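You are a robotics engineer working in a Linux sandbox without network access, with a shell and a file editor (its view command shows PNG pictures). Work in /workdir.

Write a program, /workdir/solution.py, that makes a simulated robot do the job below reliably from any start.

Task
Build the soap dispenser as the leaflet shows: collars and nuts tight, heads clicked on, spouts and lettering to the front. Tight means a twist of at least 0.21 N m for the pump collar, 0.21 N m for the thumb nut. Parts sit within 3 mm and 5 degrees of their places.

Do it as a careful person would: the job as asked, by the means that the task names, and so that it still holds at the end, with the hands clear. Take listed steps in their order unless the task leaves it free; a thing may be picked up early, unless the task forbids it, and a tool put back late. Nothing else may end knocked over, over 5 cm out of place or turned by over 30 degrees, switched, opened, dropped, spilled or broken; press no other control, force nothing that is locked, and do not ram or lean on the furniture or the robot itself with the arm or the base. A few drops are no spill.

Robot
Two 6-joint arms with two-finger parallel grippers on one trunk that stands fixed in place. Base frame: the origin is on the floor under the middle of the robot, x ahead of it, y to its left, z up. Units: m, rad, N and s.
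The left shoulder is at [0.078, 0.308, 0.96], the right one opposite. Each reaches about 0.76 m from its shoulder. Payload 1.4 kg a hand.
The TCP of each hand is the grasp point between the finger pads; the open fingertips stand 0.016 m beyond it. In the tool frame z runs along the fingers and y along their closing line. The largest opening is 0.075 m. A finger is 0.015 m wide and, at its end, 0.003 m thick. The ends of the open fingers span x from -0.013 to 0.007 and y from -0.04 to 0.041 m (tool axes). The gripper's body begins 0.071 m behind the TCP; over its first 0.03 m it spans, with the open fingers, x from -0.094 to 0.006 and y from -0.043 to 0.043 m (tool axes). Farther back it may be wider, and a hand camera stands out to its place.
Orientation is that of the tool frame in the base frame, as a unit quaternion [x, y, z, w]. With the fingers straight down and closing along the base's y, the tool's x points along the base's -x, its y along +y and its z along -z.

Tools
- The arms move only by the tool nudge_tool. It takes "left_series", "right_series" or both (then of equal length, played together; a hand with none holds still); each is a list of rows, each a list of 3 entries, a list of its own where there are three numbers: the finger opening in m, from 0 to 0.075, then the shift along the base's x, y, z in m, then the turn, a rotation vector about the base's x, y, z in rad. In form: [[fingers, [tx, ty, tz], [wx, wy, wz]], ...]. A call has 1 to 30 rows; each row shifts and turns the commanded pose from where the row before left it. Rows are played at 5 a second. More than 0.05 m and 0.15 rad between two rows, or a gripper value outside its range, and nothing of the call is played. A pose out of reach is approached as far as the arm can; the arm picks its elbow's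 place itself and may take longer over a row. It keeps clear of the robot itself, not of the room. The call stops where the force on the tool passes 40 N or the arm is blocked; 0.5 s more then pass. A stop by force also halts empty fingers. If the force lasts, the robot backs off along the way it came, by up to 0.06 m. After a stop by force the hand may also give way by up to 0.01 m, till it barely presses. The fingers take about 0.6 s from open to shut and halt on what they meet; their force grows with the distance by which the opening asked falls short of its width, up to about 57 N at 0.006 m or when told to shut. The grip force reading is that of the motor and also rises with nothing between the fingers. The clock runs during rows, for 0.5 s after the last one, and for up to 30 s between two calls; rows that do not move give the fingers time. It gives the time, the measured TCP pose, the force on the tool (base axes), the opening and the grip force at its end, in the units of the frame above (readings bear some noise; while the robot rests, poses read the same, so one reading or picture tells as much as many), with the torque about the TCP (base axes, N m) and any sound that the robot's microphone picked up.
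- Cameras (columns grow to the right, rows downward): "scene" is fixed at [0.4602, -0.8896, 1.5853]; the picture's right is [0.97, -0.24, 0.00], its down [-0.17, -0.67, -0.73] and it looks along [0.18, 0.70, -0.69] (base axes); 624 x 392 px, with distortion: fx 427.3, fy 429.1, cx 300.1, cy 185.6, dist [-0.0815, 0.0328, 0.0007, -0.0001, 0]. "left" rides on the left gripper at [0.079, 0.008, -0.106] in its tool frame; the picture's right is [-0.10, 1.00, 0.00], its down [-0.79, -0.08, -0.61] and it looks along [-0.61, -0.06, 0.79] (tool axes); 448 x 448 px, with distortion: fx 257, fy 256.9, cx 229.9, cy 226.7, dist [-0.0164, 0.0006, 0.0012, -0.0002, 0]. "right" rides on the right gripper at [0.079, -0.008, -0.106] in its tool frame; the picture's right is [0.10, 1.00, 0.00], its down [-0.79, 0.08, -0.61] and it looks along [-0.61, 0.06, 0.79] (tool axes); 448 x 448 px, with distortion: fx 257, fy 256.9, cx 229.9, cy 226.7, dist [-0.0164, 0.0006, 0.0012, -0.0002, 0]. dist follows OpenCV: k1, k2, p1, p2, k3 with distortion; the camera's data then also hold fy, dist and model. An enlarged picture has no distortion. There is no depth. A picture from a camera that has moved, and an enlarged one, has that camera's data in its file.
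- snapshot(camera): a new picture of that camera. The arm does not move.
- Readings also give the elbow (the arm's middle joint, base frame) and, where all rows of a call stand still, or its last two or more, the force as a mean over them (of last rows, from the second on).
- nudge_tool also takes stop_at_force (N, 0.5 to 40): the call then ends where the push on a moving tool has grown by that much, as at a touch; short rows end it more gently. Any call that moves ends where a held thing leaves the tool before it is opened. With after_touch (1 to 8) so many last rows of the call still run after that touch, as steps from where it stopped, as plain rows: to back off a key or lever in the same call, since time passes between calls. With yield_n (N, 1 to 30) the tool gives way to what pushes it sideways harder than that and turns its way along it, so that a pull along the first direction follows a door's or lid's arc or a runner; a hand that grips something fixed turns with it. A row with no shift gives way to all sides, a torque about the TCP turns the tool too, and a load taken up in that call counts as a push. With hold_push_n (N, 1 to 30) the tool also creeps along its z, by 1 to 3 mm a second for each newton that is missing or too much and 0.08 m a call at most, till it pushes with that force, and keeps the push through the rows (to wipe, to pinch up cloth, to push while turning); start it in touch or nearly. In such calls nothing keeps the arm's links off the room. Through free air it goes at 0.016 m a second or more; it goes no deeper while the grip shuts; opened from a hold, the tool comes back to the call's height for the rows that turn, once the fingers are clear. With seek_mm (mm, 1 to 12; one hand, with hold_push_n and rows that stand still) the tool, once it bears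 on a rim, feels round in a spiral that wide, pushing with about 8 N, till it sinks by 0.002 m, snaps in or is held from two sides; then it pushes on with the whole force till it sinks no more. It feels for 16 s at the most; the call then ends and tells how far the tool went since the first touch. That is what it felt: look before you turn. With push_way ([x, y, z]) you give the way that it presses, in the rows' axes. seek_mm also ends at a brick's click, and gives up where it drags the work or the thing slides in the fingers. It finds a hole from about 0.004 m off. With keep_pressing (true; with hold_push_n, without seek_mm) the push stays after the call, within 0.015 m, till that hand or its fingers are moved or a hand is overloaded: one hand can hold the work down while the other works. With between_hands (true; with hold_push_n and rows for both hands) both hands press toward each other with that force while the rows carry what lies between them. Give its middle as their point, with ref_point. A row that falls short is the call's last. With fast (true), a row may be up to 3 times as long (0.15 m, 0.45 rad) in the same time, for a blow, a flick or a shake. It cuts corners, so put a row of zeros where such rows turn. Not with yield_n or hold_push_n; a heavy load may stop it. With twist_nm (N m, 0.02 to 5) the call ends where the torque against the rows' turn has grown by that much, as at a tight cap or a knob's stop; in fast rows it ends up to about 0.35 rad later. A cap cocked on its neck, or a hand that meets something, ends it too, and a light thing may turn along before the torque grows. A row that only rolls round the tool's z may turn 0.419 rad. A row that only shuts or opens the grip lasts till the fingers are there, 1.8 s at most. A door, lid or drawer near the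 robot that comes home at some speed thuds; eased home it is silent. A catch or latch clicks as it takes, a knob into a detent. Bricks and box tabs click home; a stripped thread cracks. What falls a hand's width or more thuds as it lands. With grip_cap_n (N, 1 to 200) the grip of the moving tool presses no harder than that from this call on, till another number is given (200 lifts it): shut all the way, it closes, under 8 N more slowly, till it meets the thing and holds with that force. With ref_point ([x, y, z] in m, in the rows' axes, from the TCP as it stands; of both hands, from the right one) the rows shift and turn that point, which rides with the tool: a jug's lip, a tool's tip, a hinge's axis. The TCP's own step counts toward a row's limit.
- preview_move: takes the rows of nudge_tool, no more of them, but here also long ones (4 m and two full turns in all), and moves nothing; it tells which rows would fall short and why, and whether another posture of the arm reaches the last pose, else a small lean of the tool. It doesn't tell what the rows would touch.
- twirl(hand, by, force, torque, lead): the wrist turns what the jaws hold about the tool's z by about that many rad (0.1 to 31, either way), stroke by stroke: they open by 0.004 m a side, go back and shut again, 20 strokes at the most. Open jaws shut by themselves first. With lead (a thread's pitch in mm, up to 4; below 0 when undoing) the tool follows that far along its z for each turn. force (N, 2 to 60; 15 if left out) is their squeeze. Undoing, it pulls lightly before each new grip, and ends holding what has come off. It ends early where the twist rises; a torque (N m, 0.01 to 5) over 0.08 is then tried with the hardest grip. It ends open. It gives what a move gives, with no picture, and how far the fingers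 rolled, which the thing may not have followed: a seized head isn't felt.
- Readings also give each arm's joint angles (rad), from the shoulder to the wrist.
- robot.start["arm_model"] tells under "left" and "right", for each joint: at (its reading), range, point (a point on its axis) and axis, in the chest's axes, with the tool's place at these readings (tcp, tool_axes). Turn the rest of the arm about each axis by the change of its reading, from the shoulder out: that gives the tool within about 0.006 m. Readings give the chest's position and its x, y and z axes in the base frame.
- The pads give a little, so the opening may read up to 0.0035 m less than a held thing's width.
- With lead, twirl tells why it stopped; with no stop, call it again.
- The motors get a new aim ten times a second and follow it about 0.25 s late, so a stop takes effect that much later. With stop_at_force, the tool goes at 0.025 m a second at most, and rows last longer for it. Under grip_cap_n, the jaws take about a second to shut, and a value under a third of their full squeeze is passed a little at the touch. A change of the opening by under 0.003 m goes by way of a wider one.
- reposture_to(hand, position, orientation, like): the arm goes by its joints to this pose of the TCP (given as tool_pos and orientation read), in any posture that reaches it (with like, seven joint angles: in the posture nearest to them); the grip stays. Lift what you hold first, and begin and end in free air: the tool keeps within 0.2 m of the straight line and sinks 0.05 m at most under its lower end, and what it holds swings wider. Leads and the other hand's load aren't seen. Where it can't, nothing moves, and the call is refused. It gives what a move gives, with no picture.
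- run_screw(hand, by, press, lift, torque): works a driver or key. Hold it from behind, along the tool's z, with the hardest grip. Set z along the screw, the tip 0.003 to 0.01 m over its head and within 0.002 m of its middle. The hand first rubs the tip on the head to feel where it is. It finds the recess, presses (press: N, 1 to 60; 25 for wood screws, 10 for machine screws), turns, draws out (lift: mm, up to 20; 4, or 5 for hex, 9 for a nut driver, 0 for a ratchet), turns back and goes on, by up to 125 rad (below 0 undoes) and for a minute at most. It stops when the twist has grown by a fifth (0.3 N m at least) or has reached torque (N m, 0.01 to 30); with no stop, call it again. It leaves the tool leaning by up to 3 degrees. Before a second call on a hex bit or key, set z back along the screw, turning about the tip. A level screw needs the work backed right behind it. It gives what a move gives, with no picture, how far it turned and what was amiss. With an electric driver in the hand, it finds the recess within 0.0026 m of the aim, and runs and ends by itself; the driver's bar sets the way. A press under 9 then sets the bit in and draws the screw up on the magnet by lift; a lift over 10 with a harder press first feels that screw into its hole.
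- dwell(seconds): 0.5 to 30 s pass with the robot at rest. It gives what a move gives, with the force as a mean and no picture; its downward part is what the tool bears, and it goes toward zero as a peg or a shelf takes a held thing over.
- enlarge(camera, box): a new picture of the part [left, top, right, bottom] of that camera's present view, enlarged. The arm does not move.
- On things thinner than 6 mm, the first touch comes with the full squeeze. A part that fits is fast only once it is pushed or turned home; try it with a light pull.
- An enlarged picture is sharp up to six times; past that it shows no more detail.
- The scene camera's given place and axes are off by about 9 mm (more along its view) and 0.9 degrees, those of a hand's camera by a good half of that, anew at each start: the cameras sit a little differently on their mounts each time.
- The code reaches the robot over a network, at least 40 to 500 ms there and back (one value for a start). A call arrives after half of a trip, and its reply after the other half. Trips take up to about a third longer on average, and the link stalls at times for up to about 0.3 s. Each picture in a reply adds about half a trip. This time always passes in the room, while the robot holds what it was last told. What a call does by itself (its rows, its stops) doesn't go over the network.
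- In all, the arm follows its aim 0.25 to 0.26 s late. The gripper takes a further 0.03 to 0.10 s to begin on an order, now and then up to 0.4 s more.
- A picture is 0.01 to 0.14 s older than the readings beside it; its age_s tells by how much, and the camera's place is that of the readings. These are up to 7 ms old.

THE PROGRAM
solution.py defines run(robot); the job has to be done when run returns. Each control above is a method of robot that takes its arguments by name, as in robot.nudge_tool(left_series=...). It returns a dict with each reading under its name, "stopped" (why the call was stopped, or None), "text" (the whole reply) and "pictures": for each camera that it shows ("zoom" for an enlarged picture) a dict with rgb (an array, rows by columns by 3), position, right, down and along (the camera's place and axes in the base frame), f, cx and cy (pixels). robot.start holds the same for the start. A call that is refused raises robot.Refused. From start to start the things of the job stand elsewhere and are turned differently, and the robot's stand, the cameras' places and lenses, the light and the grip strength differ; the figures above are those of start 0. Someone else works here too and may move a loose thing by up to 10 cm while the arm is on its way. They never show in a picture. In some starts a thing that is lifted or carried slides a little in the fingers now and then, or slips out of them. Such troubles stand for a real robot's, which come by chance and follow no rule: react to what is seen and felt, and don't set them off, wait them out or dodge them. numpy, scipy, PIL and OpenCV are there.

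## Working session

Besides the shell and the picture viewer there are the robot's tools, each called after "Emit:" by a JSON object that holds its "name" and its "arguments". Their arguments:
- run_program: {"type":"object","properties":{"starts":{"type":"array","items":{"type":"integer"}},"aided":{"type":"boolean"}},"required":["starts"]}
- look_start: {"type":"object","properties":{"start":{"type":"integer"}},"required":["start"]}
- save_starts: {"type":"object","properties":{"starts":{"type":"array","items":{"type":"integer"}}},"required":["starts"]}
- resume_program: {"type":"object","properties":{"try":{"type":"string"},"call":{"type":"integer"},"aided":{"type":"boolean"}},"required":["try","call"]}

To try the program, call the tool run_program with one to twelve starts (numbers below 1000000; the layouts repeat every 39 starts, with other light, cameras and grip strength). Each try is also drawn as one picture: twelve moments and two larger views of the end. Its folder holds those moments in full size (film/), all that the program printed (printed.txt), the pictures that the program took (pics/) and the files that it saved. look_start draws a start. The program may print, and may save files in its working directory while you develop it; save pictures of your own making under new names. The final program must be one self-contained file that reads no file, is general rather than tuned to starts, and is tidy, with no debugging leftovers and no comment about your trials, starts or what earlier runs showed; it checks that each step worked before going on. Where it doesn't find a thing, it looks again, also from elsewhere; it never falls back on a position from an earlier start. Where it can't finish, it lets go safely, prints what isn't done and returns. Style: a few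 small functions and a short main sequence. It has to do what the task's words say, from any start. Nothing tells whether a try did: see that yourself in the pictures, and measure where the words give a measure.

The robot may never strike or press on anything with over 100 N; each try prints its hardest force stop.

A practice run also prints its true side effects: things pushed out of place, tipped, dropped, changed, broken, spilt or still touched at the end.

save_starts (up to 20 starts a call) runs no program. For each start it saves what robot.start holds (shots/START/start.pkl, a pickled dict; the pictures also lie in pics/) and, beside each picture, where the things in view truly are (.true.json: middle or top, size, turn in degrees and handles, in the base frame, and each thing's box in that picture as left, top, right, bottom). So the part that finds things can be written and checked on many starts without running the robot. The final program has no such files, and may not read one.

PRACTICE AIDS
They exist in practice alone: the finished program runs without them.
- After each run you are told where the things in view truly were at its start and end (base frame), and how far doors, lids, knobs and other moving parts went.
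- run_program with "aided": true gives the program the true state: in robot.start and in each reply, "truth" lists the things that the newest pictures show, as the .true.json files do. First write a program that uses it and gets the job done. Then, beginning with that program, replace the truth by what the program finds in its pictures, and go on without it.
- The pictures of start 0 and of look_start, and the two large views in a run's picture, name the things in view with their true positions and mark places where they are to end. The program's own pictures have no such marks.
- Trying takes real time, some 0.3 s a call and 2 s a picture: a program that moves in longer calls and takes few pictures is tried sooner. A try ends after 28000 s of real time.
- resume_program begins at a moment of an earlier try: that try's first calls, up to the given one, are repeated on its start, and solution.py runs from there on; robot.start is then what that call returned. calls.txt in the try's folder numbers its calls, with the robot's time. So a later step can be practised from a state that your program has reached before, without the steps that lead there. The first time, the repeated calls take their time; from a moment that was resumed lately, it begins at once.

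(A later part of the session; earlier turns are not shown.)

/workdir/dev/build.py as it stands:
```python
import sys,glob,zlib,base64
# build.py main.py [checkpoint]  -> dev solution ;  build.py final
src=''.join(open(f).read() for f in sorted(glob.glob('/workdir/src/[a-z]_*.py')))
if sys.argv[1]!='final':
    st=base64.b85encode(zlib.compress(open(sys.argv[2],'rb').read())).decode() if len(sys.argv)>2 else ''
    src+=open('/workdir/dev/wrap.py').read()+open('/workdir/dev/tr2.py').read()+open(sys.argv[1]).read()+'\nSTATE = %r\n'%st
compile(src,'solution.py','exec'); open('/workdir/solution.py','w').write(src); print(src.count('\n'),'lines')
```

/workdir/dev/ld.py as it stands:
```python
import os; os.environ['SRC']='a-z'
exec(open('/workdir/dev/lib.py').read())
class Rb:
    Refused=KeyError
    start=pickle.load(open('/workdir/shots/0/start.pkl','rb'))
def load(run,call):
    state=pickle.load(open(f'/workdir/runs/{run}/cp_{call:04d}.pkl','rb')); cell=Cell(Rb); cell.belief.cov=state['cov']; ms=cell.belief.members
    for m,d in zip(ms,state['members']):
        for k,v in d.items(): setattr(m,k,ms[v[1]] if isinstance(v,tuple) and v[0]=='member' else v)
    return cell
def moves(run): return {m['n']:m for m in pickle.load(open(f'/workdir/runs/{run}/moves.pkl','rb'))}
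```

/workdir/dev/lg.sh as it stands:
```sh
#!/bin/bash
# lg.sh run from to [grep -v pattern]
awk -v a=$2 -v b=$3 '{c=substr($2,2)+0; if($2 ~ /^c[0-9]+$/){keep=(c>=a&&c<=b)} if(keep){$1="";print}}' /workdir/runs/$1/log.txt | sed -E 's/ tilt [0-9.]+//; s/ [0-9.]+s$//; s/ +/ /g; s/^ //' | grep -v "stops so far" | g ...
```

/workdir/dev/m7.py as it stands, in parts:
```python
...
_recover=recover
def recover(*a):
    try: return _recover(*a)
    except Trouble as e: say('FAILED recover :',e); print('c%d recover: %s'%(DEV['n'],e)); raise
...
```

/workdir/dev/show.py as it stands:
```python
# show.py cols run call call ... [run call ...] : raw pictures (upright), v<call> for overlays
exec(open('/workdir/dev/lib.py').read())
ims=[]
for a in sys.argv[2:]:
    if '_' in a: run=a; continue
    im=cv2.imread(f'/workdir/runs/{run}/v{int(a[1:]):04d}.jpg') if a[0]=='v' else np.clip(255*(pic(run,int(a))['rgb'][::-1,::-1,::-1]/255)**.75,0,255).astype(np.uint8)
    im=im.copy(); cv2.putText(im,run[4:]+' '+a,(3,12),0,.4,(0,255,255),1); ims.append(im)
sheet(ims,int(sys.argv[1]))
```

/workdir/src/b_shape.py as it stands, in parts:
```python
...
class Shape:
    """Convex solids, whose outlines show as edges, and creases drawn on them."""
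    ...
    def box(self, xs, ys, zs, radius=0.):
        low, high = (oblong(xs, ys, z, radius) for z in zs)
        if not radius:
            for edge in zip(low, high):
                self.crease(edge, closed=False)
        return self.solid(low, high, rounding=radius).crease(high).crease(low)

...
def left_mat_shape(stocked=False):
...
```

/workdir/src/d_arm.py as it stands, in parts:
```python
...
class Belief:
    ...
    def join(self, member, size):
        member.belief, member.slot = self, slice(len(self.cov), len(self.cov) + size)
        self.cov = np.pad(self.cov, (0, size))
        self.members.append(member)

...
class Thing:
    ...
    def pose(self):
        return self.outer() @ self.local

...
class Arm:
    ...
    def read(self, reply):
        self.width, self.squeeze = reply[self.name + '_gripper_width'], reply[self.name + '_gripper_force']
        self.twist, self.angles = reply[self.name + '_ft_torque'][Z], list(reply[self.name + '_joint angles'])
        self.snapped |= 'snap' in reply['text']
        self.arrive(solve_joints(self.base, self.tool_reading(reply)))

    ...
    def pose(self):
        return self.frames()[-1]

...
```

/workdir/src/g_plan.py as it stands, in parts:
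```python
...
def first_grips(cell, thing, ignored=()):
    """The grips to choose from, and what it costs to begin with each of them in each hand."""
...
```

```bash
cd /workdir && cat > dev/trunk.py <<'EOF'
exec(open('/workdir/dev/ld.py').read())
import glob,time
for run in sorted(glob.glob('/workdir/runs/025_start*')):
    cp=int(sorted(glob.glob(run+'/cp_*'))[0][-8:-4]); cell=load(run.split('/')[-1],cp); cell.mats[0].shape=left_mat_shape(); out=[]
    for x in (165,185):
        cell.trunk=Shape().box((-100,x),(-450,450),(740,900),20)
        out.append([first_grips(cell,t)[1].min() for t in cell.collars+cell.nuts+cell.heads+cell.refills+[cell.bar]])
    print(run[-2:],'X %.3f'%cell.mats[1].pose()[0,3],' '.join('%.1f>%.1f'%p if abs(p[0]-p[1])>.3 else '%.1f'%p[0] for p in zip(*out)))
EOF
python3 dev/trunk.py
```

```text
39 X 0.669 1.1 1.0 1.0 0.8 0.7 0.2 0.2 0.2 0.1 0.2 inf 1.0
40 X 0.547 1.1 1.1 1.0 0.8 0.8 0.2 0.2 0.2 0.7 0.3 0.2 0.8
42 X 0.587 1.1 1.1 1.0 0.9 0.8 0.2 0.2 0.2 0.5 0.5 0.2 0.9
43 X 0.498 1.1 1.1 1.1 0.8 0.9 0.2 0.2 0.2 0.1 0.1 0.2 0.9
44 X 0.524 1.1 1.1 1.0 0.8 0.8 0.2 0.2 0.2 2.6 0.1 0.0 1.0
47 X 0.540 1.1 1.1 1.1 0.8 0.8 0.2 0.2 0.2 0.0 0.1 0.2 0.7
51 X 0.512 1.1 1.0 1.0 0.7 0.7 0.2 0.2 0.2 0.8 0.4 0.1 0.7
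52 X 0.645 1.0 1.1 1.2 0.9 0.9 0.3 0.2 0.2 0.0 1.3 0.0 1.0
54 X 0.539 1.0 1.0 1.0 0.6 0.6 0.1 0.1 0.1 0.2 0.2 0.1 1.2
55 X 0.643 1.1 1.1 1.0 0.8 0.8 0.2 0.2 0.2 2.5 0.3 1.9 1.0
56 X 0.486 1.3 1.1 1.0 0.9 0.8 0.2 0.2 0.2 0.5 0.1 0.1 0.6
58 X 0.585 1.1 1.1 1.1 0.8 0.8 0.2 0.2 0.2 1.0 0.7 1.3 0.8/workdir/dev/trunk.py:8: RuntimeWarning: invalid value encountered in scalar subtract
  print(run[-2:],'X %.3f'%cell.mats[1].pose()[0,3],' '.join('%.1f>%.1f'%p if abs(p[0]-p[1])>.3 else '%.1f'%p[0] for p in zip(*out)))
```

```bash
cd /workdir && (OMP_NUM_THREADS=1 timeout 560 python3 dev/mock.py 0 > dev/mock0.out 2>&1 &) ; OMP_NUM_THREADS=1 timeout 560 python3 dev/mock.py 19 > dev/mock19.out 2>&1; sleep 3; for k in 0 19; do tail -5 dev/mock$k.out | cut -c1-200; grep -E "CHECKPOINT|FAILED|HIT" dev/mock$k/log.txt | awk '{$1="";print}' | cut -c1-90 | tr '\n' ';'; echo; done
```

```text
 c86 CHECKPOINT survey;
  File "solution.py", line 2332, in persist
  File "solution.py", line 2146, in persist
TypeError: recover() got an unexpected keyword argument 'keep'

t 158 calls 95 real 78
 c81 CHECKPOINT survey; c95 FAILED make_room : the bracket is not where it should be; c95 CHECKPOINT end;
```

```bash
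cd /workdir && sed -i 's/^def recover(\*a):/def recover(*a,**k):/; s/try: return _recover(\*a)/try: return _recover(*a,**k)/' dev/m7.py && python3 dev/build.py dev/m7.py; OMP_NUM_THREADS=1 timeout 500 python3 dev/mock.py 2 > dev/mock2.out 2>&1; for k in 0 2; do tail -5 dev/mock$k.out | cut -c1-200; grep -E "CHECKPOINT|FAILED|HIT" dev/mock$k/log.txt | awk '{$1="";print}' | cut -c1-90 | tr '\n' ';'; echo; done
```

```text
2339 lines
  File "solution.py", line 2332, in persist
  File "solution.py", line 2146, in persist
TypeError: recover() got an unexpected keyword argument 'keep'

t 201 calls 120 real 84
 c86 CHECKPOINT survey; c120 FAILED make_room : the bracket is not where it should be; c120 CHECKPOINT end;
c588 collar 1: the fingers have missed the collar 1
c605 collar 1: the fingers have missed the collar 1
c622 collar 1: the fingers have missed the collar 1
Stopped, as the fingers have missed the collar 1. Not done: collar 1, collar 2, collar 3, lock bar, nut 1, nut 2, head 1, head 2, head 3
t 960 calls 631 real 277
 c73 CHECKPOINT survey; c90 CHECKPOINT make_room; c117 MOCK HIT {'bracket': np.float64(-0.0055446222674635694)}; c123 CHECKPOINT orange plate; c153 CHECKPOINT purple plate; c184 CHECKPOINT green plate; c217 CHECKPOINT orange refill; c258 CHECKPOINT purple refill; c344 CHECKPOINT green refill; c380 CHECKPOINT insert 1; c418 CHECKPOINT insert 2; c466 CHECKPOINT insert 3; c503 MOCK HIT {'collar': np.float64(-0.0030672817882467494)}; c504 FAILED collar 1 : the fingers have missed the collar 1; c519 MOCK HIT {'collar': np.float64(-0.0033936349479211946)}; c520 FAILED collar 1 : the fingers have missed the collar 1; c536 MOCK HIT {'collar': np.float64(-0.003458556251847111)}; c537 FAILED collar 1 : the fingers have missed the collar 1; c553 MOCK HIT {'collar':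 np.float64(-0.0034686712837921235)}; c554 FAILED collar 1 : the fingers have missed the collar 1; c570 MOCK HIT {'collar': np.float64(-0.003665300669774148)}; c571 FAILED collar 1 : the fingers have missed the collar 1; c587 MOCK HIT {'collar': np.float64(-0.003695099917006742)}; c588 FAILED collar 1 : the fingers have missed the collar 1; c604 MOCK HIT {'collar': np.float64(-0.003770533987620062)}; c605 FAILED collar 1 : the fingers have missed the collar 1; c621 MOCK HIT {'collar': np.float64(-0.0037604752945998546)}; c622 FAILED collar 1 : the fingers have missed the collar 1; c631 CHECKPOINT end;
```

```bash
cd /workdir && rm -rf src_028 && cp -r src src_028 && python3 dev/build.py dev/m7.py
```

```text
2339 lines
```

Emit:
{"name": "run_program", "arguments": {"starts": [39,40,44,52,56,58,41,45,48,50,53,57], "aided": true}}

```text
start 39: the program ran to its end; ended at 2927 s after 1723 calls; force stops 0; side effects: none; picture: runs/028_start39/film.png
truly, at the start (base frame, m): dispenser bracket middle [0.604, -0.101, 0.818], turned -94.0 degrees; shampoo plate middle [0.562, 0.242, 0.773], turned -94.0 degrees; shampoo refill middle [0.426, -0.025, 0.812], turned 60.0 degrees; pump insert middle [0.645, -0.323, 0.831], turned -90.0 degrees; conditioner plate middle [0.556, 0.152, 0.773], turned -94.0 degrees; conditioner refill middle [0.645, 0.27, 0.82], turned -176.0 degrees; pump insert middle [0.645, -0.385, 0.831], turned -90.0 degrees; body wash plate middle [0.568, 0.332, 0.773], turned -94.0 degrees; body wash refill middle [0.754, 0.148, 0.771], turned -128.0 degrees; pump insert middle [0.645, -0.447, 0.831], turned -90.0 degrees; lock bar middle [0.487, 0.247, 0.77], turned -94.0 degrees; pump collar middle [0.578, -0.315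, 0.766], turned -90.0 degrees; pump head middle [0.507, -0.315, 0.768], turned -90.0 degrees; pump collar middle [0.578, -0.385, 0.766], turned -90.0 degrees; pump head middle [0.507, -0.385, 0.768], turned -90.0 degrees; pump collar middle [0.578, -0.455, 0.766], turned -90.0 degrees
truly, at the end (base frame, m): dispenser bracket middle [0.44, -0.067, 0.818], turned -91.0 degrees; shampoo plate middle [0.413, 0.001, 0.78], turned -90.0 degrees; shampoo refill middle [0.447, 0.001, 0.817], turned 89.0 degrees; pump insert middle [0.447, -0.066, 0.836], turned -53.0 degrees; conditioner plate middle [0.413, -0.067, 0.78], turned -90.0 degrees; conditioner refill middle [0.447, -0.066, 0.817], turned 89.0 degrees; body wash plate middle [0.411, -0.135, 0.78], turned -91.0 degrees; body wash refill middle [0.446, -0.134, 0.817], turned 89.0 degrees; pump insert middle [0.447, -0.134, 0.836], turned -47.0 degrees; lock bar middle [0.446, -0.066, 0.868], turned -90.0 degrees; pump collar middle [0.446, -0.134, 0.875], turned -88.0 degrees; pump head middle [0.434, -0.134, 0.907], turned -90.0 degrees; pump collar middle [0.447, -0.066, 0.875], turned -68.0 degrees; pump head middle [0.434, 0.001, 0.907], turned -91.0 degrees; pump collar middle [0.447, 0.001, 0.875], turned -69.0 degrees; pump head middle [0.434, -0.066, 0.907], turned -91.0 degrees
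c369 orange refill: the orange refill is not where it should be
c1028 collar 3: the collar 3 sticks 16 mm above its seat
t 2927 calls 1723 real 4112

start 40: the program ran to its end; ended at 654 s after 328 calls; force stops 0; side effects: sd plate2 is still touched; picture: runs/028_start40/film.png
truly, at the start (base frame, m): dispenser bracket middle [0.375, -0.098, 0.818], turned 75.0 degrees; shampoo plate middle [0.428, 0.225, 0.773], turned -90.0 degrees; shampoo refill middle [0.649, 0.242, 0.812], turned 115.0 degrees; pump insert middle [0.545, -0.323, 0.831], turned -90.0 degrees; conditioner plate middle [0.428, 0.135, 0.773], turned -90.0 degrees; conditioner refill middle [0.614, 0.143, 0.812], turned 11.0 degrees; pump insert middle [0.545, -0.385, 0.831], turned -90.0 degrees; body wash plate middle [0.428, 0.315, 0.773], turned -90.0 degrees; body wash refill middle [0.487, 0.007, 0.771], turned -38.0 degrees; pump insert middle [0.545, -0.447, 0.831], turned -90.0 degrees; lock bar middle [0.353, 0.225, 0.77], turned -90.0 degrees; pump collar middle [0.478, -0.315, 0.766], turned -90.0 degrees; pump head middle [0.407, -0.315, 0.768], turned -90.0 degrees; pump collar middle [0.478, -0.385, 0.766], turned -90.0 degrees; pump head middle [0.407, -0.385, 0.768], turned -90.0 degrees; pump collar middle [0.478, -0.455, 0.766], turned -90.0 degrees
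truly, at the end (base frame, m): dispenser bracket middle [0.39, -0.081, 0.818], turned -84.0 degrees; shampoo plate middle [0.428, 0.225, 0.773], turned -90.0 degrees; shampoo refill middle [0.649, 0.242, 0.812], turned 115.0 degrees; pump insert middle [0.545, -0.323, 0.831], turned -90.0 degrees; conditioner plate middle [0.428, 0.135, 0.773], turned -90.0 degrees; conditioner refill middle [0.614, 0.143, 0.812], turned 11.0 degrees; pump insert middle [0.545, -0.385, 0.831], turned -90.0 degrees; body wash plate middle [0.258, 0.367, 1.052], turned -88.0 degrees; body wash refill middle [0.336, 0.543, 0.812], turned 31.0 degrees; pump insert middle [0.545, -0.447, 0.831], turned -90.0 degrees; lock bar middle [0.353, 0.225, 0.77], turned -90.0 degrees; pump collar middle [0.478, -0.315, 0.766], turned -90.0 degrees; pump head middle [0.407, -0.315, 0.768], turned -90.0 degrees; pump collar middle [0.478, -0.385, 0.766], turned -90.0 degrees; pump head middle [0.407, -0.385, 0.768], turned -90.0 degrees; pump collar middle [0.478, -0.455, 0.766], turned -90.0 degrees
c71 make_room: no grip brings the orange refill to its place
c240 orange plate: the orange plate cannot be lined up with its seat
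c248 orange plate: the left hand has no free way
c255 orange plate: the left hand has no free way
c291 orange plate: the orange plate cannot be lined up with its seat
c300 orange plate: the left hand has no free way
c307 recover: no grip brings the orange plate to its place
c314 orange plate: the left hand has no free way
c321 orange plate: the left hand has no free way
Stopped, as the left hand has no free way. Not done: orange plate, purple plate, green plate, orange refill, purple refill, green refill, insert 1, insert 2, insert 3, collar 1, collar 2, collar 3, lock bar, nut 1, nut 2, head 1, head 2, head 3
t 654 calls 328 real 1138

start 44: the program ran to its end; ended at 1830 s after 1067 calls; force stops 0; side effects: none; picture: runs/028_start44/film.png
truly, at the start (base frame, m): dispenser bracket middle [0.421, -0.101, 0.818], turned -163.0 degrees; shampoo plate middle [0.418, 0.308, 0.773], turned -90.0 degrees; shampoo refill middle [0.651, 0.15, 0.812], turned -28.0 degrees; pump insert middle [0.545, -0.273, 0.831], turned -90.0 degrees; conditioner plate middle [0.418, 0.218, 0.773], turned -90.0 degrees; conditioner refill middle [0.601, 0.246, 0.812], turned -35.0 degrees; pump insert middle [0.545, -0.335, 0.831], turned -90.0 degrees; body wash plate middle [0.418, 0.398, 0.773], turned -90.0 degrees; body wash refill middle [0.332, 0.065, 0.812], turned -120.0 degrees; pump insert middle [0.545, -0.397, 0.831], turned -90.0 degrees; lock bar middle [0.343, 0.308, 0.77], turned -90.0 degrees; pump collar middle [0.478, -0.265, 0.766], turned -90.0 degrees; pump head middle [0.407, -0.265, 0.768], turned -90.0 degrees; pump collar middle [0.478, -0.335, 0.766], turned -90.0 degrees; pump head middle [0.407, -0.335, 0.768], turned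 -90.0 degrees; pump collar middle [0.478, -0.405, 0.766], turned -90.0 degrees
truly, at the end (base frame, m): dispenser bracket middle [0.406, -0.011, 0.818], turned -92.0 degrees; shampoo plate middle [0.38, 0.058, 0.78], turned -91.0 degrees; shampoo refill middle [0.415, 0.057, 0.817], turned -93.0 degrees; conditioner plate middle [0.378, -0.009, 0.78], turned -92.0 degrees; conditioner refill middle [0.412, -0.011, 0.817], turned -93.0 degrees; body wash plate middle [0.376, -0.077, 0.78], turned -92.0 degrees; body wash refill middle [0.41, -0.079, 0.817], turned -93.0 degrees; pump insert middle [0.41, -0.078, 0.836], turned -48.0 degrees; lock bar middle [0.412, -0.01, 0.868], turned 88.0 degrees; pump collar middle [0.41, -0.079, 0.875], turned -82.0 degrees; pump head middle [0.407, -0.265, 0.768], turned -90.0 degrees; pump head middle [0.407, -0.335, 0.768], turned -90.0 degrees; pump collar middle [0.415, 0.057, 0.875], turned -67.0 degrees; pump head middle [0.407, -0.405, 0.768], turned -90.0 degrees; thumb nut middle [0.345, -0.3, 0.765], turned -90.0 degrees; thumb nut middle [0.345, -0.37, 0.765], turned -90.0 degrees
c976 nut 1: no grip brings the nut 1 to its place
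c987 nut 1: no grip brings the nut 1 to its place
c999 nut 1: no grip brings the nut 1 to its place
c1011 nut 1: no grip brings the nut 1 to its place
c1023 nut 1: no grip brings the nut 1 to its place
c1035 nut 1: no grip brings the nut 1 to its place
c1047 nut 1: no grip brings the nut 1 to its place
c1059 nut 1: no grip brings the nut 1 to its place
Stopped, as no grip brings the nut 1 to its place. Not done: nut 1, nut 2, head 1, head 2, head 3
t 1830 calls 1067 real 2541

start 52: the program ran to its end; ended at 4088 s after 1953 calls; force stops 0; side effects: none; picture: runs/028_start52/film.png
truly, at the start (base frame, m): dispenser bracket middle [0.531, -0.07, 0.818], turned -30.0 degrees; shampoo plate middle [0.522, 0.299, 0.773], turned -91.0 degrees; shampoo refill middle [0.454, 0.091, 0.812], turned -28.0 degrees; pump insert middle [0.645, -0.273, 0.831], turned -90.0 degrees; conditioner plate middle [0.521, 0.209, 0.773], turned -91.0 degrees; conditioner refill middle [0.743, 0.203, 0.812], turned -4.0 degrees; pump insert middle [0.645, -0.335, 0.831], turned -90.0 degrees; body wash plate middle [0.524, 0.389, 0.773], turned -91.0 degrees; body wash refill middle [0.575, 0.353, 0.82], turned -81.0 degrees; pump insert middle [0.645, -0.397, 0.831], turned -90.0 degrees; lock bar middle [0.447, 0.3, 0.77], turned -91.0 degrees; pump collar middle [0.578, -0.265, 0.766], turned -90.0 degrees; pump head middle [0.507, -0.265, 0.768], turned -90.0 degrees; pump collar middle [0.578, -0.335, 0.766], turned -90.0 degrees; pump head middle [0.507, -0.335, 0.768], turned -90.0 degrees; pump collar middle [0.578, -0.405, 0.766], turned -90.0 degrees
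truly, at the end (base frame, m): dispenser bracket middle [0.451, -0.031, 0.818], turned -85.0 degrees; shampoo plate middle [0.418, 0.033, 0.78], turned -85.0 degrees; shampoo refill middle [0.452, 0.037, 0.817], turned -85.0 degrees; conditioner plate middle [0.423, -0.034, 0.78], turned -85.0 degrees; conditioner refill middle [0.457, -0.031, 0.817], turned -85.0 degrees; pump insert middle [0.458, -0.031, 0.836], turned -56.0 degrees; body wash plate middle [0.428, -0.102, 0.78], turned -85.0 degrees; body wash refill middle [0.463, -0.099, 0.817], turned -87.0 degrees; pump insert middle [0.462, -0.099, 0.836], turned -55.0 degrees; lock bar middle [0.457, -0.031, 0.868], turned 94.0 degrees; pump collar middle [0.452, 0.037, 0.875], turned -70.0 degrees; pump head middle [0.507, -0.265, 0.768], turned -90.0 degrees; pump collar middle [0.457, -0.031, 0.875], turned -61.0 degrees; pump head middle [0.524, -0.054, 0.759], turned 45.0 degrees; pump collar middle [0.463, -0.099, 0.875], turned -84.0 degrees; pump head middle [0.439, 0.036, 0.908], turned -86.0 degrees
c1413 head 2: the head 2 is not where it should be
c1529 recover: cannot find the head 2
c1631 recover: cannot find the head 2
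c1737 recover: cannot find the head 2
c1751 head 2: no grip brings the head 2 to its place
c1771 head 2: the head 2 is not where it should be
c1856 recover: cannot find the head 2
c1945 recover: cannot find the head 2
Stopped, as cannot find the head 2. Not done: head 2, head 3
t 4088 calls 1953 real 5292

start 56: the program ran to its end; ended at 2432 s after 1519 calls; force stops 1, the hardest at 40 N; side effects: sd nut1 is still touched; picture: runs/028_start56/film.png
truly, at the start (base frame, m): dispenser bracket middle [0.372, -0.148, 0.818], turned -171.0 degrees; shampoo plate middle [0.378, 0.175, 0.773], turned -90.0 degrees; shampoo refill middle [0.516, 0.412, 0.771], turned -6.0 degrees; pump insert middle [0.495, -0.373, 0.831], turned -90.0 degrees; conditioner plate middle [0.378, 0.085, 0.773], turned -90.0 degrees; conditioner refill middle [0.435, -0.019, 0.812], turned -19.0 degrees; pump insert middle [0.495, -0.435, 0.831], turned -90.0 degrees; body wash plate middle [0.378, 0.265, 0.773], turned -90.0 degrees; body wash refill middle [0.302, -0.031, 0.812], turned 72.0 degrees; pump insert middle [0.495, -0.497, 0.831], turned -90.0 degrees; lock bar middle [0.303, 0.175, 0.77], turned -90.0 degrees; pump collar middle [0.428, -0.365, 0.766], turned -90.0 degrees; pump head middle [0.357, -0.365, 0.768], turned -90.0 degrees; pump collar middle [0.428, -0.435, 0.766], turned -90.0 degrees; pump head middle [0.357, -0.435, 0.768], turned -90.0 degrees; pump collar middle [0.428, -0.505, 0.766], turned -90.0 degrees
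truly, at the end (base frame, m): dispenser bracket middle [0.384, -0.152, 0.818], turned -94.0 degrees; shampoo plate middle [0.361, -0.089, 0.787], turned -94.0 degrees; shampoo refill middle [0.395, -0.084, 0.817], turned -94.0 degrees; pump insert middle [0.384, -0.221, 0.836], turned -64.0 degrees; conditioner plate middle [0.356, -0.15, 0.78], turned -94.0 degrees; conditioner refill middle [0.39, -0.153, 0.817], turned -95.0 degrees; pump insert middle [0.395, -0.084, 0.836], turned -50.0 degrees; body wash plate middle [0.351, -0.218, 0.78], turned -94.0 degrees; body wash refill middle [0.385, -0.22, 0.817], turned 86.0 degrees; pump insert middle [0.391, -0.152, 0.836], turned -51.0 degrees; lock bar middle [0.39, -0.152, 0.868], turned -94.0 degrees; pump collar middle [0.385, -0.22, 0.875], turned -91.0 degrees; pump head middle [0.357, -0.365, 0.768], turned -90.0 degrees; pump collar middle [0.39, -0.153, 0.875], turned -78.0 degrees; pump head middle [0.357, -0.435, 0.768], turned -90.0 degrees; pump collar middle [0.395, -0.084, 0.875], turned -78.0 degrees
c371 green plate: the green plate sticks 3 mm above its seat
c381 green plate: the left arm was stopped in row 19 (left hand): the force on the tool passed its limit at 
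c1158 lock bar: the lock bar sticks 16 mm above its seat
c1361 nut 1: the nut 1 cannot be lined up with its seat
c1400 nut 1: the nut 1 cannot be lined up with its seat
c1409 recover: no grip brings the nut 1 to its place
c1448 nut 1: the nut 1 cannot be lined up with its seat
c1456 recover: no grip brings the nut 1 to its place
c1495 nut 1: the nut 1 cannot be lined up with its seat
c1503 recover: no grip brings the nut 1 to its place
c1510 nut 1: the right hand has no free way
Stopped, as the right hand has no free way. Not done: nut 1, nut 2, head 1, head 2, head 3
t 2432 calls 1517 real 3385

start 58: the program ran to its end; ended at 3179 s after 1918 calls; force stops 0; side effects: none; picture: runs/028_start58/film.png
truly, at the start (base frame, m): dispenser bracket middle [0.478, -0.043, 0.818], turned 30.0 degrees; shampoo plate middle [0.509, 0.331, 0.773], turned -96.0 degrees; shampoo refill middle [0.557, 0.56, 0.771], turned -179.0 degrees; pump insert middle [0.595, -0.223, 0.831], turned -90.0 degrees; conditioner plate middle [0.499, 0.242, 0.773], turned -96.0 degrees; conditioner refill middle [0.685, 0.279, 0.812], turned 152.0 degrees; pump insert middle [0.595, -0.285, 0.831], turned -90.0 degrees; body wash plate middle [0.518, 0.421, 0.773], turned -96.0 degrees; body wash refill middle [0.715, 0.434, 0.774], turned -128.0 degrees; pump insert middle [0.595, -0.347, 0.831], turned -90.0 degrees; lock bar middle [0.434, 0.339, 0.77], turned -96.0 degrees; pump collar middle [0.528, -0.215, 0.766], turned -90.0 degrees; pump head middle [0.457, -0.215, 0.768], turned -90.0 degrees; pump collar middle [0.528, -0.285, 0.766], turned -90.0 degrees; pump head middle [0.457, -0.285, 0.768], turned -90.0 degrees; pump collar middle [0.528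, -0.355, 0.766], turned -90.0 degrees
truly, at the end (base frame, m): dispenser bracket middle [0.418, -0.051, 0.822], turned -91.0 degrees; shampoo plate middle [0.391, 0.016, 0.782], turned -91.0 degrees; shampoo refill middle [0.425, 0.017, 0.819], turned 89.0 degrees; pump insert middle [0.423, -0.052, 0.84], turned -75.0 degrees; conditioner plate middle [0.389, -0.051, 0.784], turned -91.0 degrees; conditioner refill middle [0.423, -0.051, 0.821], turned 89.0 degrees; body wash plate middle [0.389, -0.119, 0.786], turned -91.0 degrees; body wash refill middle [0.423, -0.118, 0.823], turned 89.0 degrees; pump insert middle [0.422, -0.118, 0.842], turned -58.0 degrees; lock bar middle [0.425, -0.05, 0.872], turned 89.0 degrees; pump collar middle [0.423, -0.117, 0.881], turned -79.0 degrees; pump head middle [0.409, -0.115, 0.913], turned -90.0 degrees; pump collar middle [0.424, -0.05, 0.879], turned -78.0 degrees; pump head middle [0.41, -0.051, 0.911], turned -85.0 degrees; pump collar middle [0.425, 0.019, 0.877], turned -72.0 degrees; pump head middle [0.412, 0.019, 0.909], turned -90.0 degrees
c1080 lock bar: the lock bar cannot be lined up with its seat
c1182 nut 1: the nut 1 cannot be lined up with its seat
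c1191 nut 1: the right hand has no free way
c1198 recover: no grip brings the nut 1 to its place
c1224 nut 1: the bracket is not where it should be
c1405 nut 1: the nut 1 does not go into its seat
t 3178 calls 1918 real 4626

start 41: the program ran to its end; ended at 1178 s after 693 calls; force stops 0; side effects: none; picture: runs/028_start41/film.png
truly, at the start (base frame, m): dispenser bracket middle [0.416, -0.08, 0.818], turned -95.0 degrees; shampoo plate middle [0.378, 0.225, 0.773], turned -90.0 degrees; shampoo refill middle [0.568, 0.161, 0.771], turned -42.0 degrees; pump insert middle [0.495, -0.323, 0.831], turned -90.0 degrees; conditioner plate middle [0.378, 0.135, 0.773], turned -90.0 degrees; conditioner refill middle [0.495, 0.424, 0.812], turned -135.0 degrees; pump insert middle [0.495, -0.385, 0.831], turned -90.0 degrees; body wash plate middle [0.378, 0.315, 0.773], turned -90.0 degrees; body wash refill middle [0.326, 0.03, 0.812], turned 98.0 degrees; pump insert middle [0.495, -0.447, 0.831], turned -90.0 degrees; lock bar middle [0.303, 0.225, 0.77], turned -90.0 degrees; pump collar middle [0.428, -0.315, 0.766], turned -90.0 degrees; pump head middle [0.357, -0.315, 0.768], turned -90.0 degrees; pump collar middle [0.428, -0.385, 0.766], turned -90.0 degrees; pump head middle [0.357, -0.385, 0.768], turned -90.0 degrees; pump collar middle [0.428, -0.455, 0.766], turned -90.0 degrees
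truly, at the end (base frame, m): dispenser bracket middle [0.416, -0.08, 0.818], turned -94.0 degrees; shampoo plate middle [0.394, -0.011, 0.78], turned -94.0 degrees; shampoo refill middle [0.428, -0.012, 0.817], turned -94.0 degrees; pump insert middle [0.418, -0.148, 0.836], turned -66.0 degrees; conditioner plate middle [0.388, -0.079, 0.78], turned -94.0 degrees; conditioner refill middle [0.423, -0.081, 0.817], turned -94.0 degrees; pump insert middle [0.428, -0.011, 0.836], turned -35.0 degrees; body wash plate middle [0.382, -0.146, 0.78], turned -94.0 degrees; body wash refill middle [0.417, -0.149, 0.817], turned 86.0 degrees; pump insert middle [0.423, -0.081, 0.836], turned -46.0 degrees; lock bar middle [0.303, 0.225, 0.77], turned -90.0 degrees; pump collar middle [0.428, -0.315, 0.766], turned -90.0 degrees; pump head middle [0.357, -0.315, 0.768], turned -90.0 degrees; pump collar middle [0.428, -0.385, 0.766], turned -90.0 degrees; pump head middle [0.357, -0.385, 0.768], turned -90.0 degrees; pump collar middle [0.496, -0.415, 0.766], turned -88.0 degrees
c601 collar 1: the collar 1 is not where it should be
c613 collar 1: no grip brings the collar 1 to its place
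c625 collar 1: no grip brings the collar 1 to its place
c637 collar 1: no grip brings the collar 1 to its place
c649 collar 1: no grip brings the collar 1 to its place
c661 collar 1: no grip brings the collar 1 to its place
c673 collar 1: no grip brings the collar 1 to its place
c685 collar 1: no grip brings the collar 1 to its place
Stopped, as no grip brings the collar 1 to its place. Not done: collar 1, collar 2, collar 3, lock bar, nut 1, nut 2, head 1, head 2, head 3
t 1178 calls 693 real 1801

start 45: the program ran to its end; ended at 2787 s after 1692 calls; force stops 0; side effects: none; picture: runs/028_start45/film.png
truly, at the start (base frame, m): dispenser bracket middle [0.57, -0.098, 0.818], turned -75.0 degrees; shampoo plate middle [0.528, 0.225, 0.773], turned -90.0 degrees; shampoo refill middle [0.444, -0.151, 0.812], turned 82.0 degrees; pump insert middle [0.645, -0.323, 0.831], turned -90.0 degrees; conditioner plate middle [0.528, 0.135, 0.773], turned -90.0 degrees; conditioner refill middle [0.534, 0.432, 0.812], turned 39.0 degrees; pump insert middle [0.645, -0.385, 0.831], turned -90.0 degrees; body wash plate middle [0.528, 0.315, 0.773], turned -90.0 degrees; body wash refill middle [0.754, 0.196, 0.812], turned -50.0 degrees; pump insert middle [0.645, -0.447, 0.831], turned -90.0 degrees; lock bar middle [0.453, 0.225, 0.77], turned -90.0 degrees; pump collar middle [0.578, -0.315, 0.766], turned -90.0 degrees; pump head middle [0.507, -0.315, 0.768], turned -90.0 degrees; pump collar middle [0.578, -0.385, 0.766], turned -90.0 degrees; pump head middle [0.507, -0.385, 0.768], turned -90.0 degrees; pump collar middle [0.578, -0.455, 0.766], turned -90.0 degrees
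truly, at the end (base frame, m): dispenser bracket middle [0.44, -0.086, 0.818], turned -88.0 degrees; shampoo plate middle [0.41, -0.02, 0.78], turned -88.0 degrees; shampoo refill middle [0.444, -0.018, 0.817], turned 92.0 degrees; pump insert middle [0.445, -0.018, 0.836], turned -71.0 degrees; conditioner plate middle [0.412, -0.088, 0.78], turned -88.0 degrees; conditioner refill middle [0.447, -0.086, 0.817], turned -89.0 degrees; pump insert middle [0.447, -0.085, 0.836], turned -47.0 degrees; body wash plate middle [0.414, -0.156, 0.78], turned -88.0 degrees; body wash refill middle [0.449, -0.153, 0.817], turned -88.0 degrees; pump insert middle [0.449, -0.153, 0.836], turned -60.0 degrees; lock bar middle [0.446, -0.085, 0.868], turned -88.0 degrees; pump collar middle [0.449, -0.153, 0.875], turned -85.0 degrees; pump head middle [0.432, -0.018, 0.907], turned -89.0 degrees; pump collar middle [0.447, -0.086, 0.875], turned -65.0 degrees; pump head middle [0.434, -0.086, 0.907], turned -88.0 degrees; pump collar middle [0.444, -0.018, 0.875], turned -69.0 degrees
c405 purple refill: the purple refill cannot be lined up with its seat
c518 insert 1: the insert 1 is not where it should be
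c1097 lock bar: the lock bar cannot be lined up with its seat
t 2787 calls 1692 real 3877

start 48: the program ran to its end; ended at 2335 s after 1441 calls; force stops 0; side effects: none; picture: runs/028_start48/film.png
truly, at the start (base frame, m): dispenser bracket middle [0.422, -0.02, 0.818], turned 27.0 degrees; shampoo plate middle [0.428, 0.325, 0.773], turned -90.0 degrees; shampoo refill middle [0.544, 0.291, 0.82], turned -52.0 degrees; pump insert middle [0.545, -0.223, 0.831], turned -90.0 degrees; conditioner plate middle [0.428, 0.235, 0.773], turned -90.0 degrees; conditioner refill middle [0.385, 0.512, 0.812], turned 12.0 degrees; pump insert middle [0.545, -0.285, 0.831], turned -90.0 degrees; body wash plate middle [0.428, 0.415, 0.773], turned -90.0 degrees; body wash refill middle [0.649, 0.197, 0.812], turned 156.0 degrees; pump insert middle [0.545, -0.347, 0.831], turned -90.0 degrees; lock bar middle [0.353, 0.325, 0.77], turned -90.0 degrees; pump collar middle [0.478, -0.215, 0.766], turned -90.0 degrees; pump head middle [0.407, -0.215, 0.768], turned -90.0 degrees; pump collar middle [0.478, -0.285, 0.766], turned -90.0 degrees; pump head middle [0.407, -0.285, 0.768], turned -90.0 degrees; pump collar middle [0.478, -0.355, 0.766], turned -90.0 degrees
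truly, at the end (base frame, m): dispenser bracket middle [0.377, -0.014, 0.818], turned -89.0 degrees; shampoo plate middle [0.348, 0.054, 0.78], turned -89.0 degrees; shampoo refill middle [0.383, 0.054, 0.817], turned -89.0 degrees; pump insert middle [0.384, -0.014, 0.836], turned -60.0 degrees; conditioner plate middle [0.349, -0.015, 0.78], turned -89.0 degrees; conditioner refill middle [0.384, -0.014, 0.817], turned -89.0 degrees; pump insert middle [0.382, 0.055, 0.836], turned -47.0 degrees; body wash plate middle [0.35, -0.082, 0.78], turned -90.0 degrees; body wash refill middle [0.385, -0.082, 0.817], turned 90.0 degrees; pump insert middle [0.385, -0.081, 0.836], turned -60.0 degrees; lock bar middle [0.383, -0.014, 0.868], turned 91.0 degrees; pump collar middle [0.383, 0.054, 0.875], turned -52.0 degrees; pump head middle [0.372, -0.082, 0.908], turned -90.0 degrees; pump collar middle [0.385, -0.082, 0.875], turned -76.0 degrees; pump head middle [0.371, -0.014, 0.907], turned -90.0 degrees; pump collar middle [0.384, -0.014, 0.875], turned -54.0 degrees
c919 lock bar: the lock bar cannot be lined up with its seat
t 2335 calls 1441 real 3389

start 50: the program ran to its end; ended at 2513 s after 1577 calls; force stops 0; side effects: none; picture: runs/028_start50/film.png
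truly, at the start (base frame, m): dispenser bracket middle [0.529, -0.079, 0.818], turned -83.0 degrees; shampoo plate middle [0.472, 0.232, 0.773], turned -90.0 degrees; shampoo refill middle [0.424, -0.058, 0.812], turned -122.0 degrees; pump insert middle [0.595, -0.323, 0.831], turned -90.0 degrees; conditioner plate middle [0.472, 0.142, 0.773], turned -90.0 degrees; conditioner refill middle [0.53, 0.438, 0.774], turned -91.0 degrees; pump insert middle [0.595, -0.385, 0.831], turned -90.0 degrees; body wash plate middle [0.472, 0.322, 0.773], turned -90.0 degrees; body wash refill middle [0.698, 0.165, 0.812], turned -12.0 degrees; pump insert middle [0.595, -0.447, 0.831], turned -90.0 degrees; lock bar middle [0.397, 0.232, 0.77], turned -90.0 degrees; pump collar middle [0.528, -0.315, 0.766], turned -90.0 degrees; pump head middle [0.457, -0.315, 0.768], turned -90.0 degrees; pump collar middle [0.528, -0.385, 0.766], turned -90.0 degrees; pump head middle [0.457, -0.385, 0.768], turned -90.0 degrees; pump collar middle [0.528, -0.455, 0.766], turned -90.0 degrees
truly, at the end (base frame, m): dispenser bracket middle [0.413, -0.074, 0.818], turned -92.0 degrees; shampoo plate middle [0.386, -0.006, 0.78], turned -92.0 degrees; shampoo refill middle [0.421, -0.006, 0.817], turned -92.0 degrees; pump insert middle [0.421, -0.006, 0.836], turned -45.0 degrees; conditioner plate middle [0.384, -0.073, 0.78], turned -92.0 degrees; conditioner refill middle [0.419, -0.074, 0.817], turned -92.0 degrees; pump insert middle [0.419, -0.074, 0.836], turned -52.0 degrees; body wash plate middle [0.383, -0.142, 0.78], turned -92.0 degrees; body wash refill middle [0.417, -0.142, 0.817], turned -92.0 degrees; pump insert middle [0.417, -0.142, 0.836], turned -50.0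 degrees; lock bar middle [0.418, -0.074, 0.868], turned -92.0 degrees; pump collar middle [0.417, -0.142, 0.875], turned -76.0 degrees; pump head middle [0.404, -0.142, 0.907], turned -92.0 degrees; pump collar middle [0.419, -0.074, 0.875], turned -75.0 degrees; pump head middle [0.408, -0.005, 0.907], turned -92.0 degrees; pump collar middle [0.421, -0.006, 0.875], turned -61.0 degrees
c1006 lock bar: the lock bar cannot be lined up with its seat
t 2513 calls 1577 real 3657

start 53: the program ran to its end; ended at 1150 s after 662 calls; force stops 0; side effects: none; picture: runs/028_start53/film.png
truly, at the start (base frame, m): dispenser bracket middle [0.431, -0.037, 0.818], turned 32.0 degrees; shampoo plate middle [0.428, 0.268, 0.773], turned -91.0 degrees; shampoo refill middle [0.626, 0.358, 0.812], turned -13.0 degrees; pump insert middle [0.545, -0.273, 0.831], turned -90.0 degrees; conditioner plate middle [0.426, 0.178, 0.773], turned -91.0 degrees; conditioner refill middle [0.627, 0.196, 0.812], turned -40.0 degrees; pump insert middle [0.545, -0.335, 0.831], turned -90.0 degrees; body wash plate middle [0.429, 0.358, 0.773], turned -91.0 degrees; body wash refill middle [0.639, 0.468, 0.812], turned -162.0 degrees; pump insert middle [0.545, -0.397, 0.831], turned -90.0 degrees; lock bar middle [0.353, 0.269, 0.77], turned -91.0 degrees; pump collar middle [0.478, -0.265, 0.766], turned -90.0 degrees; pump head middle [0.407, -0.265, 0.768], turned -90.0 degrees; pump collar middle [0.478, -0.335, 0.766], turned -90.0 degrees; pump head middle [0.407, -0.335, 0.768], turned -90.0 degrees; pump collar middle [0.478, -0.405, 0.766], turned -90.0 degrees
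truly, at the end (base frame, m): dispenser bracket middle [0.402, -0.045, 0.818], turned -88.0 degrees; shampoo plate middle [0.372, 0.021, 0.78], turned -88.0 degrees; shampoo refill middle [0.406, 0.023, 0.817], turned -88.0 degrees; pump insert middle [0.407, 0.024, 0.836], turned -45.0 degrees; conditioner plate middle [0.373, -0.046, 0.78], turned -88.0 degrees; conditioner refill middle [0.408, -0.044, 0.817], turned -88.0 degrees; pump insert middle [0.408, -0.044, 0.836], turned -60.0 degrees; body wash plate middle [0.375, -0.115, 0.78], turned -88.0 degrees; body wash refill middle [0.41, -0.112, 0.817], turned 92.0 degrees; pump insert middle [0.41, -0.112, 0.836], turned -42.0 degrees; lock bar middle [0.353, 0.269, 0.77], turned -91.0 degrees; pump collar middle [0.478, -0.265, 0.766], turned -90.0 degrees; pump head middle [0.407, -0.265, 0.768], turned -90.0 degrees; pump collar middle [0.478, -0.335, 0.766], turned -90.0 degrees; pump head middle [0.407, -0.335, 0.768], turned -90.0 degrees; pump collar middle [0.527, -0.336, 0.766], turned -90.0 degrees
c553 collar 1: the collar 1 is not where it should be
c565 collar 1: no grip brings the collar 1 to its place
c577 collar 1: no grip brings the collar 1 to its place
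c591 collar 1: no grip brings the collar 1 to its place
c608 collar 1: no grip brings the collar 1 to its place
c624 collar 1: no grip brings the collar 1 to its place
c637 collar 1: no grip brings the collar 1 to its place
c654 collar 1: no grip brings the collar 1 to its place
Stopped, as no grip brings the collar 1 to its place. Not done: collar 1, collar 2, collar 3, lock bar, nut 1, nut 2, head 1, head 2, head 3
t 1150 calls 662 real 1750

start 57: the program ran to its end; ended at 580 s after 337 calls; force stops 0; side effects: sd plate2 is still touched; picture: runs/028_start57/film.png
truly, at the start (base frame, m): dispenser bracket middle [0.414, -0.134, 0.818], turned -92.0 degrees; shampoo plate middle [0.378, 0.175, 0.773], turned -90.0 degrees; shampoo refill middle [0.501, 0.404, 0.812], turned -124.0 degrees; pump insert middle [0.495, -0.373, 0.831], turned -90.0 degrees; conditioner plate middle [0.378, 0.085, 0.773], turned -90.0 degrees; conditioner refill middle [0.583, 0.133, 0.812], turned -157.0 degrees; pump insert middle [0.495, -0.435, 0.831], turned -90.0 degrees; body wash plate middle [0.378, 0.265, 0.773], turned -90.0 degrees; body wash refill middle [0.278, -0.014, 0.812], turned 169.0 degrees; pump insert middle [0.495, -0.497, 0.831], turned -90.0 degrees; lock bar middle [0.303, 0.175, 0.77], turned -90.0 degrees; pump collar middle [0.428, -0.365, 0.766], turned -90.0 degrees; pump head middle [0.357, -0.365, 0.768], turned -90.0 degrees; pump collar middle [0.428, -0.435, 0.766], turned -90.0 degrees; pump head middle [0.357, -0.435, 0.768], turned -90.0 degrees; pump collar middle [0.428, -0.505, 0.766], turned -90.0 degrees
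truly, at the end (base frame, m): dispenser bracket middle [0.414, -0.134, 0.818], turned -92.0 degrees; shampoo plate middle [0.378, 0.175, 0.773], turned -90.0 degrees; pump insert middle [0.495, -0.373, 0.831], turned -90.0 degrees; conditioner plate middle [0.378, 0.085, 0.773], turned -90.0 degrees; conditioner refill middle [0.583, 0.133, 0.812], turned -157.0 degrees; pump insert middle [0.495, -0.435, 0.831], turned -90.0 degrees; body wash plate middle [0.258, 0.354, 1.053], turned -88.0 degrees; body wash refill middle [0.57, 0.29, 0.812], turned -89.0 degrees; pump insert middle [0.495, -0.497, 0.831], turned -90.0 degrees; lock bar middle [0.303, 0.175, 0.77], turned -90.0 degrees; pump collar middle [0.428, -0.365, 0.766], turned -90.0 degrees; pump head middle [0.357, -0.365, 0.768], turned -90.0 degrees; pump collar middle [0.428, -0.435, 0.766], turned -90.0 degrees; pump head middle [0.357, -0.435, 0.768], turned -90.0 degrees; pump collar middle [0.428, -0.505, 0.766], turned -90.0 degrees; pump head middle [0.357, -0.505, 0.768], turned -90.0 degrees
c276 orange plate: the orange plate does not go into its seat
c285 orange plate: the left hand has no free way
c292 orange plate: the left hand has no free way
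c299 orange plate: the left hand has no free way
c306 orange plate: the left hand has no free way
c314 recover: the left arm was stopped in row 11 (left hand): the arm was blocked (forearm on something outside); the commanded pose is now the measured one
c322 orange plate: the left hand has no free way
c329 orange plate: the left hand has no free way
Stopped, as the left hand has no free way. Not done: orange plate, purple plate, green plate, orange refill, purple refill, green refill, insert 1, insert 2, insert 3, collar 1, collar 2, collar 3, lock bar, nut 1, nut 2, head 1, head 2, head 3
t 580 calls 337 real 1090
```

```bash
cd /workdir && cat > dev/l.sh <<'EOF'
#!/bin/bash
# l.sh run from to [more excluded] : short log
/workdir/dev/lg.sh $1 $2 $3 "${4:-fit }|settle|withdraw|trim 0" 140 | sed -E "s/ sd \[[^]]*\]//; s/ T \[.*//; s/ true .*//"
EOF
chmod +x dev/l.sh; dev/l.sh 028_start40 195 250 | head -50; dev/l.sh 028_start57 100 180 | head -40
```

```text
c196 trim 2 (2.28 2.75 -0.58 | 0.20 -0.47 0.22) -> (-1.49 0.22 -1.72 | -0.65 0.11 0.28)
c197 grip 0.0 -> 13.8 17N
c198 let_go right
c200 grip 38.0 -> 37.7 0N
c203 DRAGGED [398. -88.2 4.8] wanted [401.7 -81.6 4.7]
c203 CHECKPOINT make_room
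c203 plan orange plate left w44 z24 yaw -1 pitch 38 slack 0.60 -> yaw 5 pitch 38 slack 0.55 final
c203 pick left orange plate
c209 trim 1 (0.17 1.00 -3.79 | -0.20 1.47 0.19) -> (-0.19 0.70 -0.60 | -0.31 1.38 0.08)
c210 grip 0.0 -> 43.1 52N
c212 enter left
c214 post_observer left
c217 SEAT orange plate True (-2.8 1.4 20.5 | 0.6 1.2 0.0)
c220 SEAT orange plate True (0.5 0.7 18.1 | 0.2 -0.1 0.0)
c226 trim 6 (0.66 -2.83 -3.05 | -0.86 -0.27 -0.03) -> (0.38 0.57 -2.88 | -0.87 -0.21 -0.31)
c227 SEAT orange plate True (1.7 -1.7 18.1 | 0.4 -0.5 0.4)
c233 trim 6 (-0.83 -0.48 -3.05 | -1.08 0.06 -0.40) -> (0.71 1.92 -5.03 | -1.76 -0.96 -0.19)
c234 SEAT orange plate True (0.4 -4.6 19.6 | 0.8 0.6 0.0)
c240 trim 6 (0.44 2.02 -4.60 | -1.56 -1.11 -0.01) -> (0.04 2.03 -6.18 | -2.24 -1.30 -0.30)
c240 TROUBLE in enter the orange plate cannot be lined up with its seat
c240 FAILED orange plate : the orange plate cannot be lined up with its seat
c240 recover
c244 grip 49.7 -> 50.1 0N
c245 check_bracket
c248 plan orange plate left w43 z25 yaw 0 pitch 17 slack 0.02 -> yaw 5 pitch 34 slack 0.40 final
c248 enter left
c248 TROUBLE in enter the left hand has no free way
c248 FAILED orange plate : the left hand has no free way
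c248 recover
c103 sink 20.0 2 False 6 moved (-0.40 1.23 -1.53 | -0.05 0.22 0.22) F [-2.6, 0.3, 5.0]
c103 let_go left
c105 grip 68.9 -> 69.5 0N
c107 CHECKPOINT make_room
c107 plan orange plate left w44 z24 yaw -1 pitch 46 slack 0.24 -> yaw -3 pitch 46 slack 0.44 final
c107 pick left orange plate
c113 trim 2 (1.47 0.72 -2.18 | 0.05 0.84 -0.65) -> (0.89 -0.09 -1.17 | -0.21 0.62 -0.26)
c114 grip 0.0 -> 43.0 59N
c116 enter left
c119 post_observer left
c120 SEAT orange plate True (-1.9 5.4 21.9 | 1.5 1.7 0.2)
c122 SEAT orange plate True (-1.3 -0.9 16.9 | 0.4 0.4 -0.1)
c125 trim 3 (2.03 -0.90 -1.91 | -0.97 -0.61 0.10) -> (-0.01 -0.11 -1.52 | -0.41 -0.12 -0.17)
c126 SEAT orange plate True (1.5 -2.9 17.5 | -0.1 -0.2 0.2)
c132 trim 6 (-0.64 1.12 -2.48 | -0.48 -0.01 -0.20) -> (0.59 0.49 -0.94 | -0.66 0.13 -0.22)
c133 SEAT orange plate True (0.6 -0.8 14.1 | 0.6 -0.2 0.5)
c141 sink 8.1 4 False 8 moved (0.09 1.53 -6.05 | 0.21 0.12 0.12) F [-1.6, 3.9, 7.8]
c142 SEAT orange plate True (1.0 -1.4 10.6 | 0.7 -0.4 1.2)
c144 SEAT orange plate True (0.6 1.5 16.7 | 0.4 0.3 -0.2)
c148 trim 4 (-0.01 -3.20 -1.74 | -0.99 -0.50 0.21) -> (0.20 0.06 1.85 | -0.35 0.14 0.04)
c149 SEAT orange plate True (1.3 1.1 12.7 | 0.3 -0.4 -0.0)
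c154 trim 5 (-1.18 -1.47 2.34 | -0.41 0.35 0.05) -> (0.03 -0.20 0.48 | 0.08 0.08 0.11)
c155 SEAT orange plate True (1.9 -1.7 15.1 | -0.3 -0.3 0.0)
c158 trim 3 (-1.33 0.66 -0.11 | -0.07 0.10 -0.04) -> (0.37 -0.22 0.23 | -0.23 -0.07 -0.05)
c159 SEAT orange plate True (1.5 -0.8 14.8 | 0.0 -0.1 0.1)
c160 trim 1 (-1.01 -0.19 0.21 | -0.37 -0.03 -0.12) -> (-0.70 -0.32 0.13 | -0.21 -0.12 -0.17)
c161 SEAT orange plate True (1.8 -1.2 14.8 | -0.0 0.0 0.1)
c166 trim 5 (-1.26 0.22 0.17 | -0.35 -0.15 -0.08) -> (-0.03 0.58 -0.20 | -0.21 -0.30 -0.01)
c167 SEAT orange plate True (1.2 -1.4 14.7 | -0.0 0.1 -0.0)
c177 sink 8.7 4 False 10 moved (-1.33 0.96 -5.54 | 0.32 0.18 -0.11) F [-0.8, 2.1, 8.8]
c178 SEAT orange plate True (0.7 -1.1 10.6 | 0.3 -0.0 0.3)
c180 SEAT orange plate True (-0.6 -0.7 17.4 | 0.2 0.7 -1.3)
```

```bash
cd /workdir && dev/l.sh 028_start57 114 123 "xxx" | cut -c1-130; ls runs/028_start57/v011[5-9]* runs/028_start57/v012* runs/028_start40/v02[123]*| tr '\n' ' '; python3 dev/show.py 4 028_start40 v216 v217 v227 v234; cp dev/v.png dev/v1.png; python3 dev/show.py 4 028_start57 v120 v142 v167 v178
```

```text
c114 grip 0.0 -> 43.0 59N
c116 fit l orange plate OK sc 0.55 tint 0.89 n 362 sur 9.3 moved (-0.09 0.02 0.35 | 0.21 4.20 1.49) truth [ 2.9 -5.6 -0.1]
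c116 enter left
c119 fit l orange plate OK sc 0.47 tint 0.89 n 362 sur 5.5 moved (0.48 0.05 -0.16 | 0.14 1.19 0.75) truth [-10.2 -5.8 1.7]
c119 post_observer left
c120 fit l bracket OK sc 0.37 tint 1.00 n 888 sur 7.7 moved (-1.90 -5.10 1.43 | -0.66 -0.28 -0.04) truth [-9.7 -3.5 0.3]
c120 fit l orange plate OK sc 0.56 tint 0.94 n 120 sur 3.8 moved (0.55 -0.09 -0.16 | -0.08 0.06 -0.12) truth [-7.8 -2.8 -0.5]
c120 SEAT orange plate True (-1.9 5.4 21.9 | 1.5 1.7 0.2)
c122 fit l bracket OK sc 0.41 tint 0.98 n 756 sur 13.6 moved (-0.63 -1.71 1.99 | -0.35 0.08 -0.20) truth [-10.3 -3.4 0.3]
c122 fit l orange plate OK sc 0.51 tint 0.89 n 304 sur 0.7 moved (0.14 -0.01 0.01 | 0.04 0.03 0.11) truth [-8.7 -2.7 -0.4]
c122 SEAT orange plate True (-1.3 -0.9 16.9 | 0.4 0.4 -0.1)
runs/028_start40/v0212.jpg runs/028_start40/v0214.jpg runs/028_start40/v0216.jpg runs/028_start40/v0217.jpg runs/028_start40/v0219.jpg runs/028_start40/v0220.jpg runs/028_start40/v0227.jpg runs/028_start40/v0234.jpg runs/028_start57/v0116.jpg runs/028_start57/v0119.jpg runs/028_start57/v0120.jpg runs/028_start57/v0122.jpg runs/028_start57/v0126.jpg 
```

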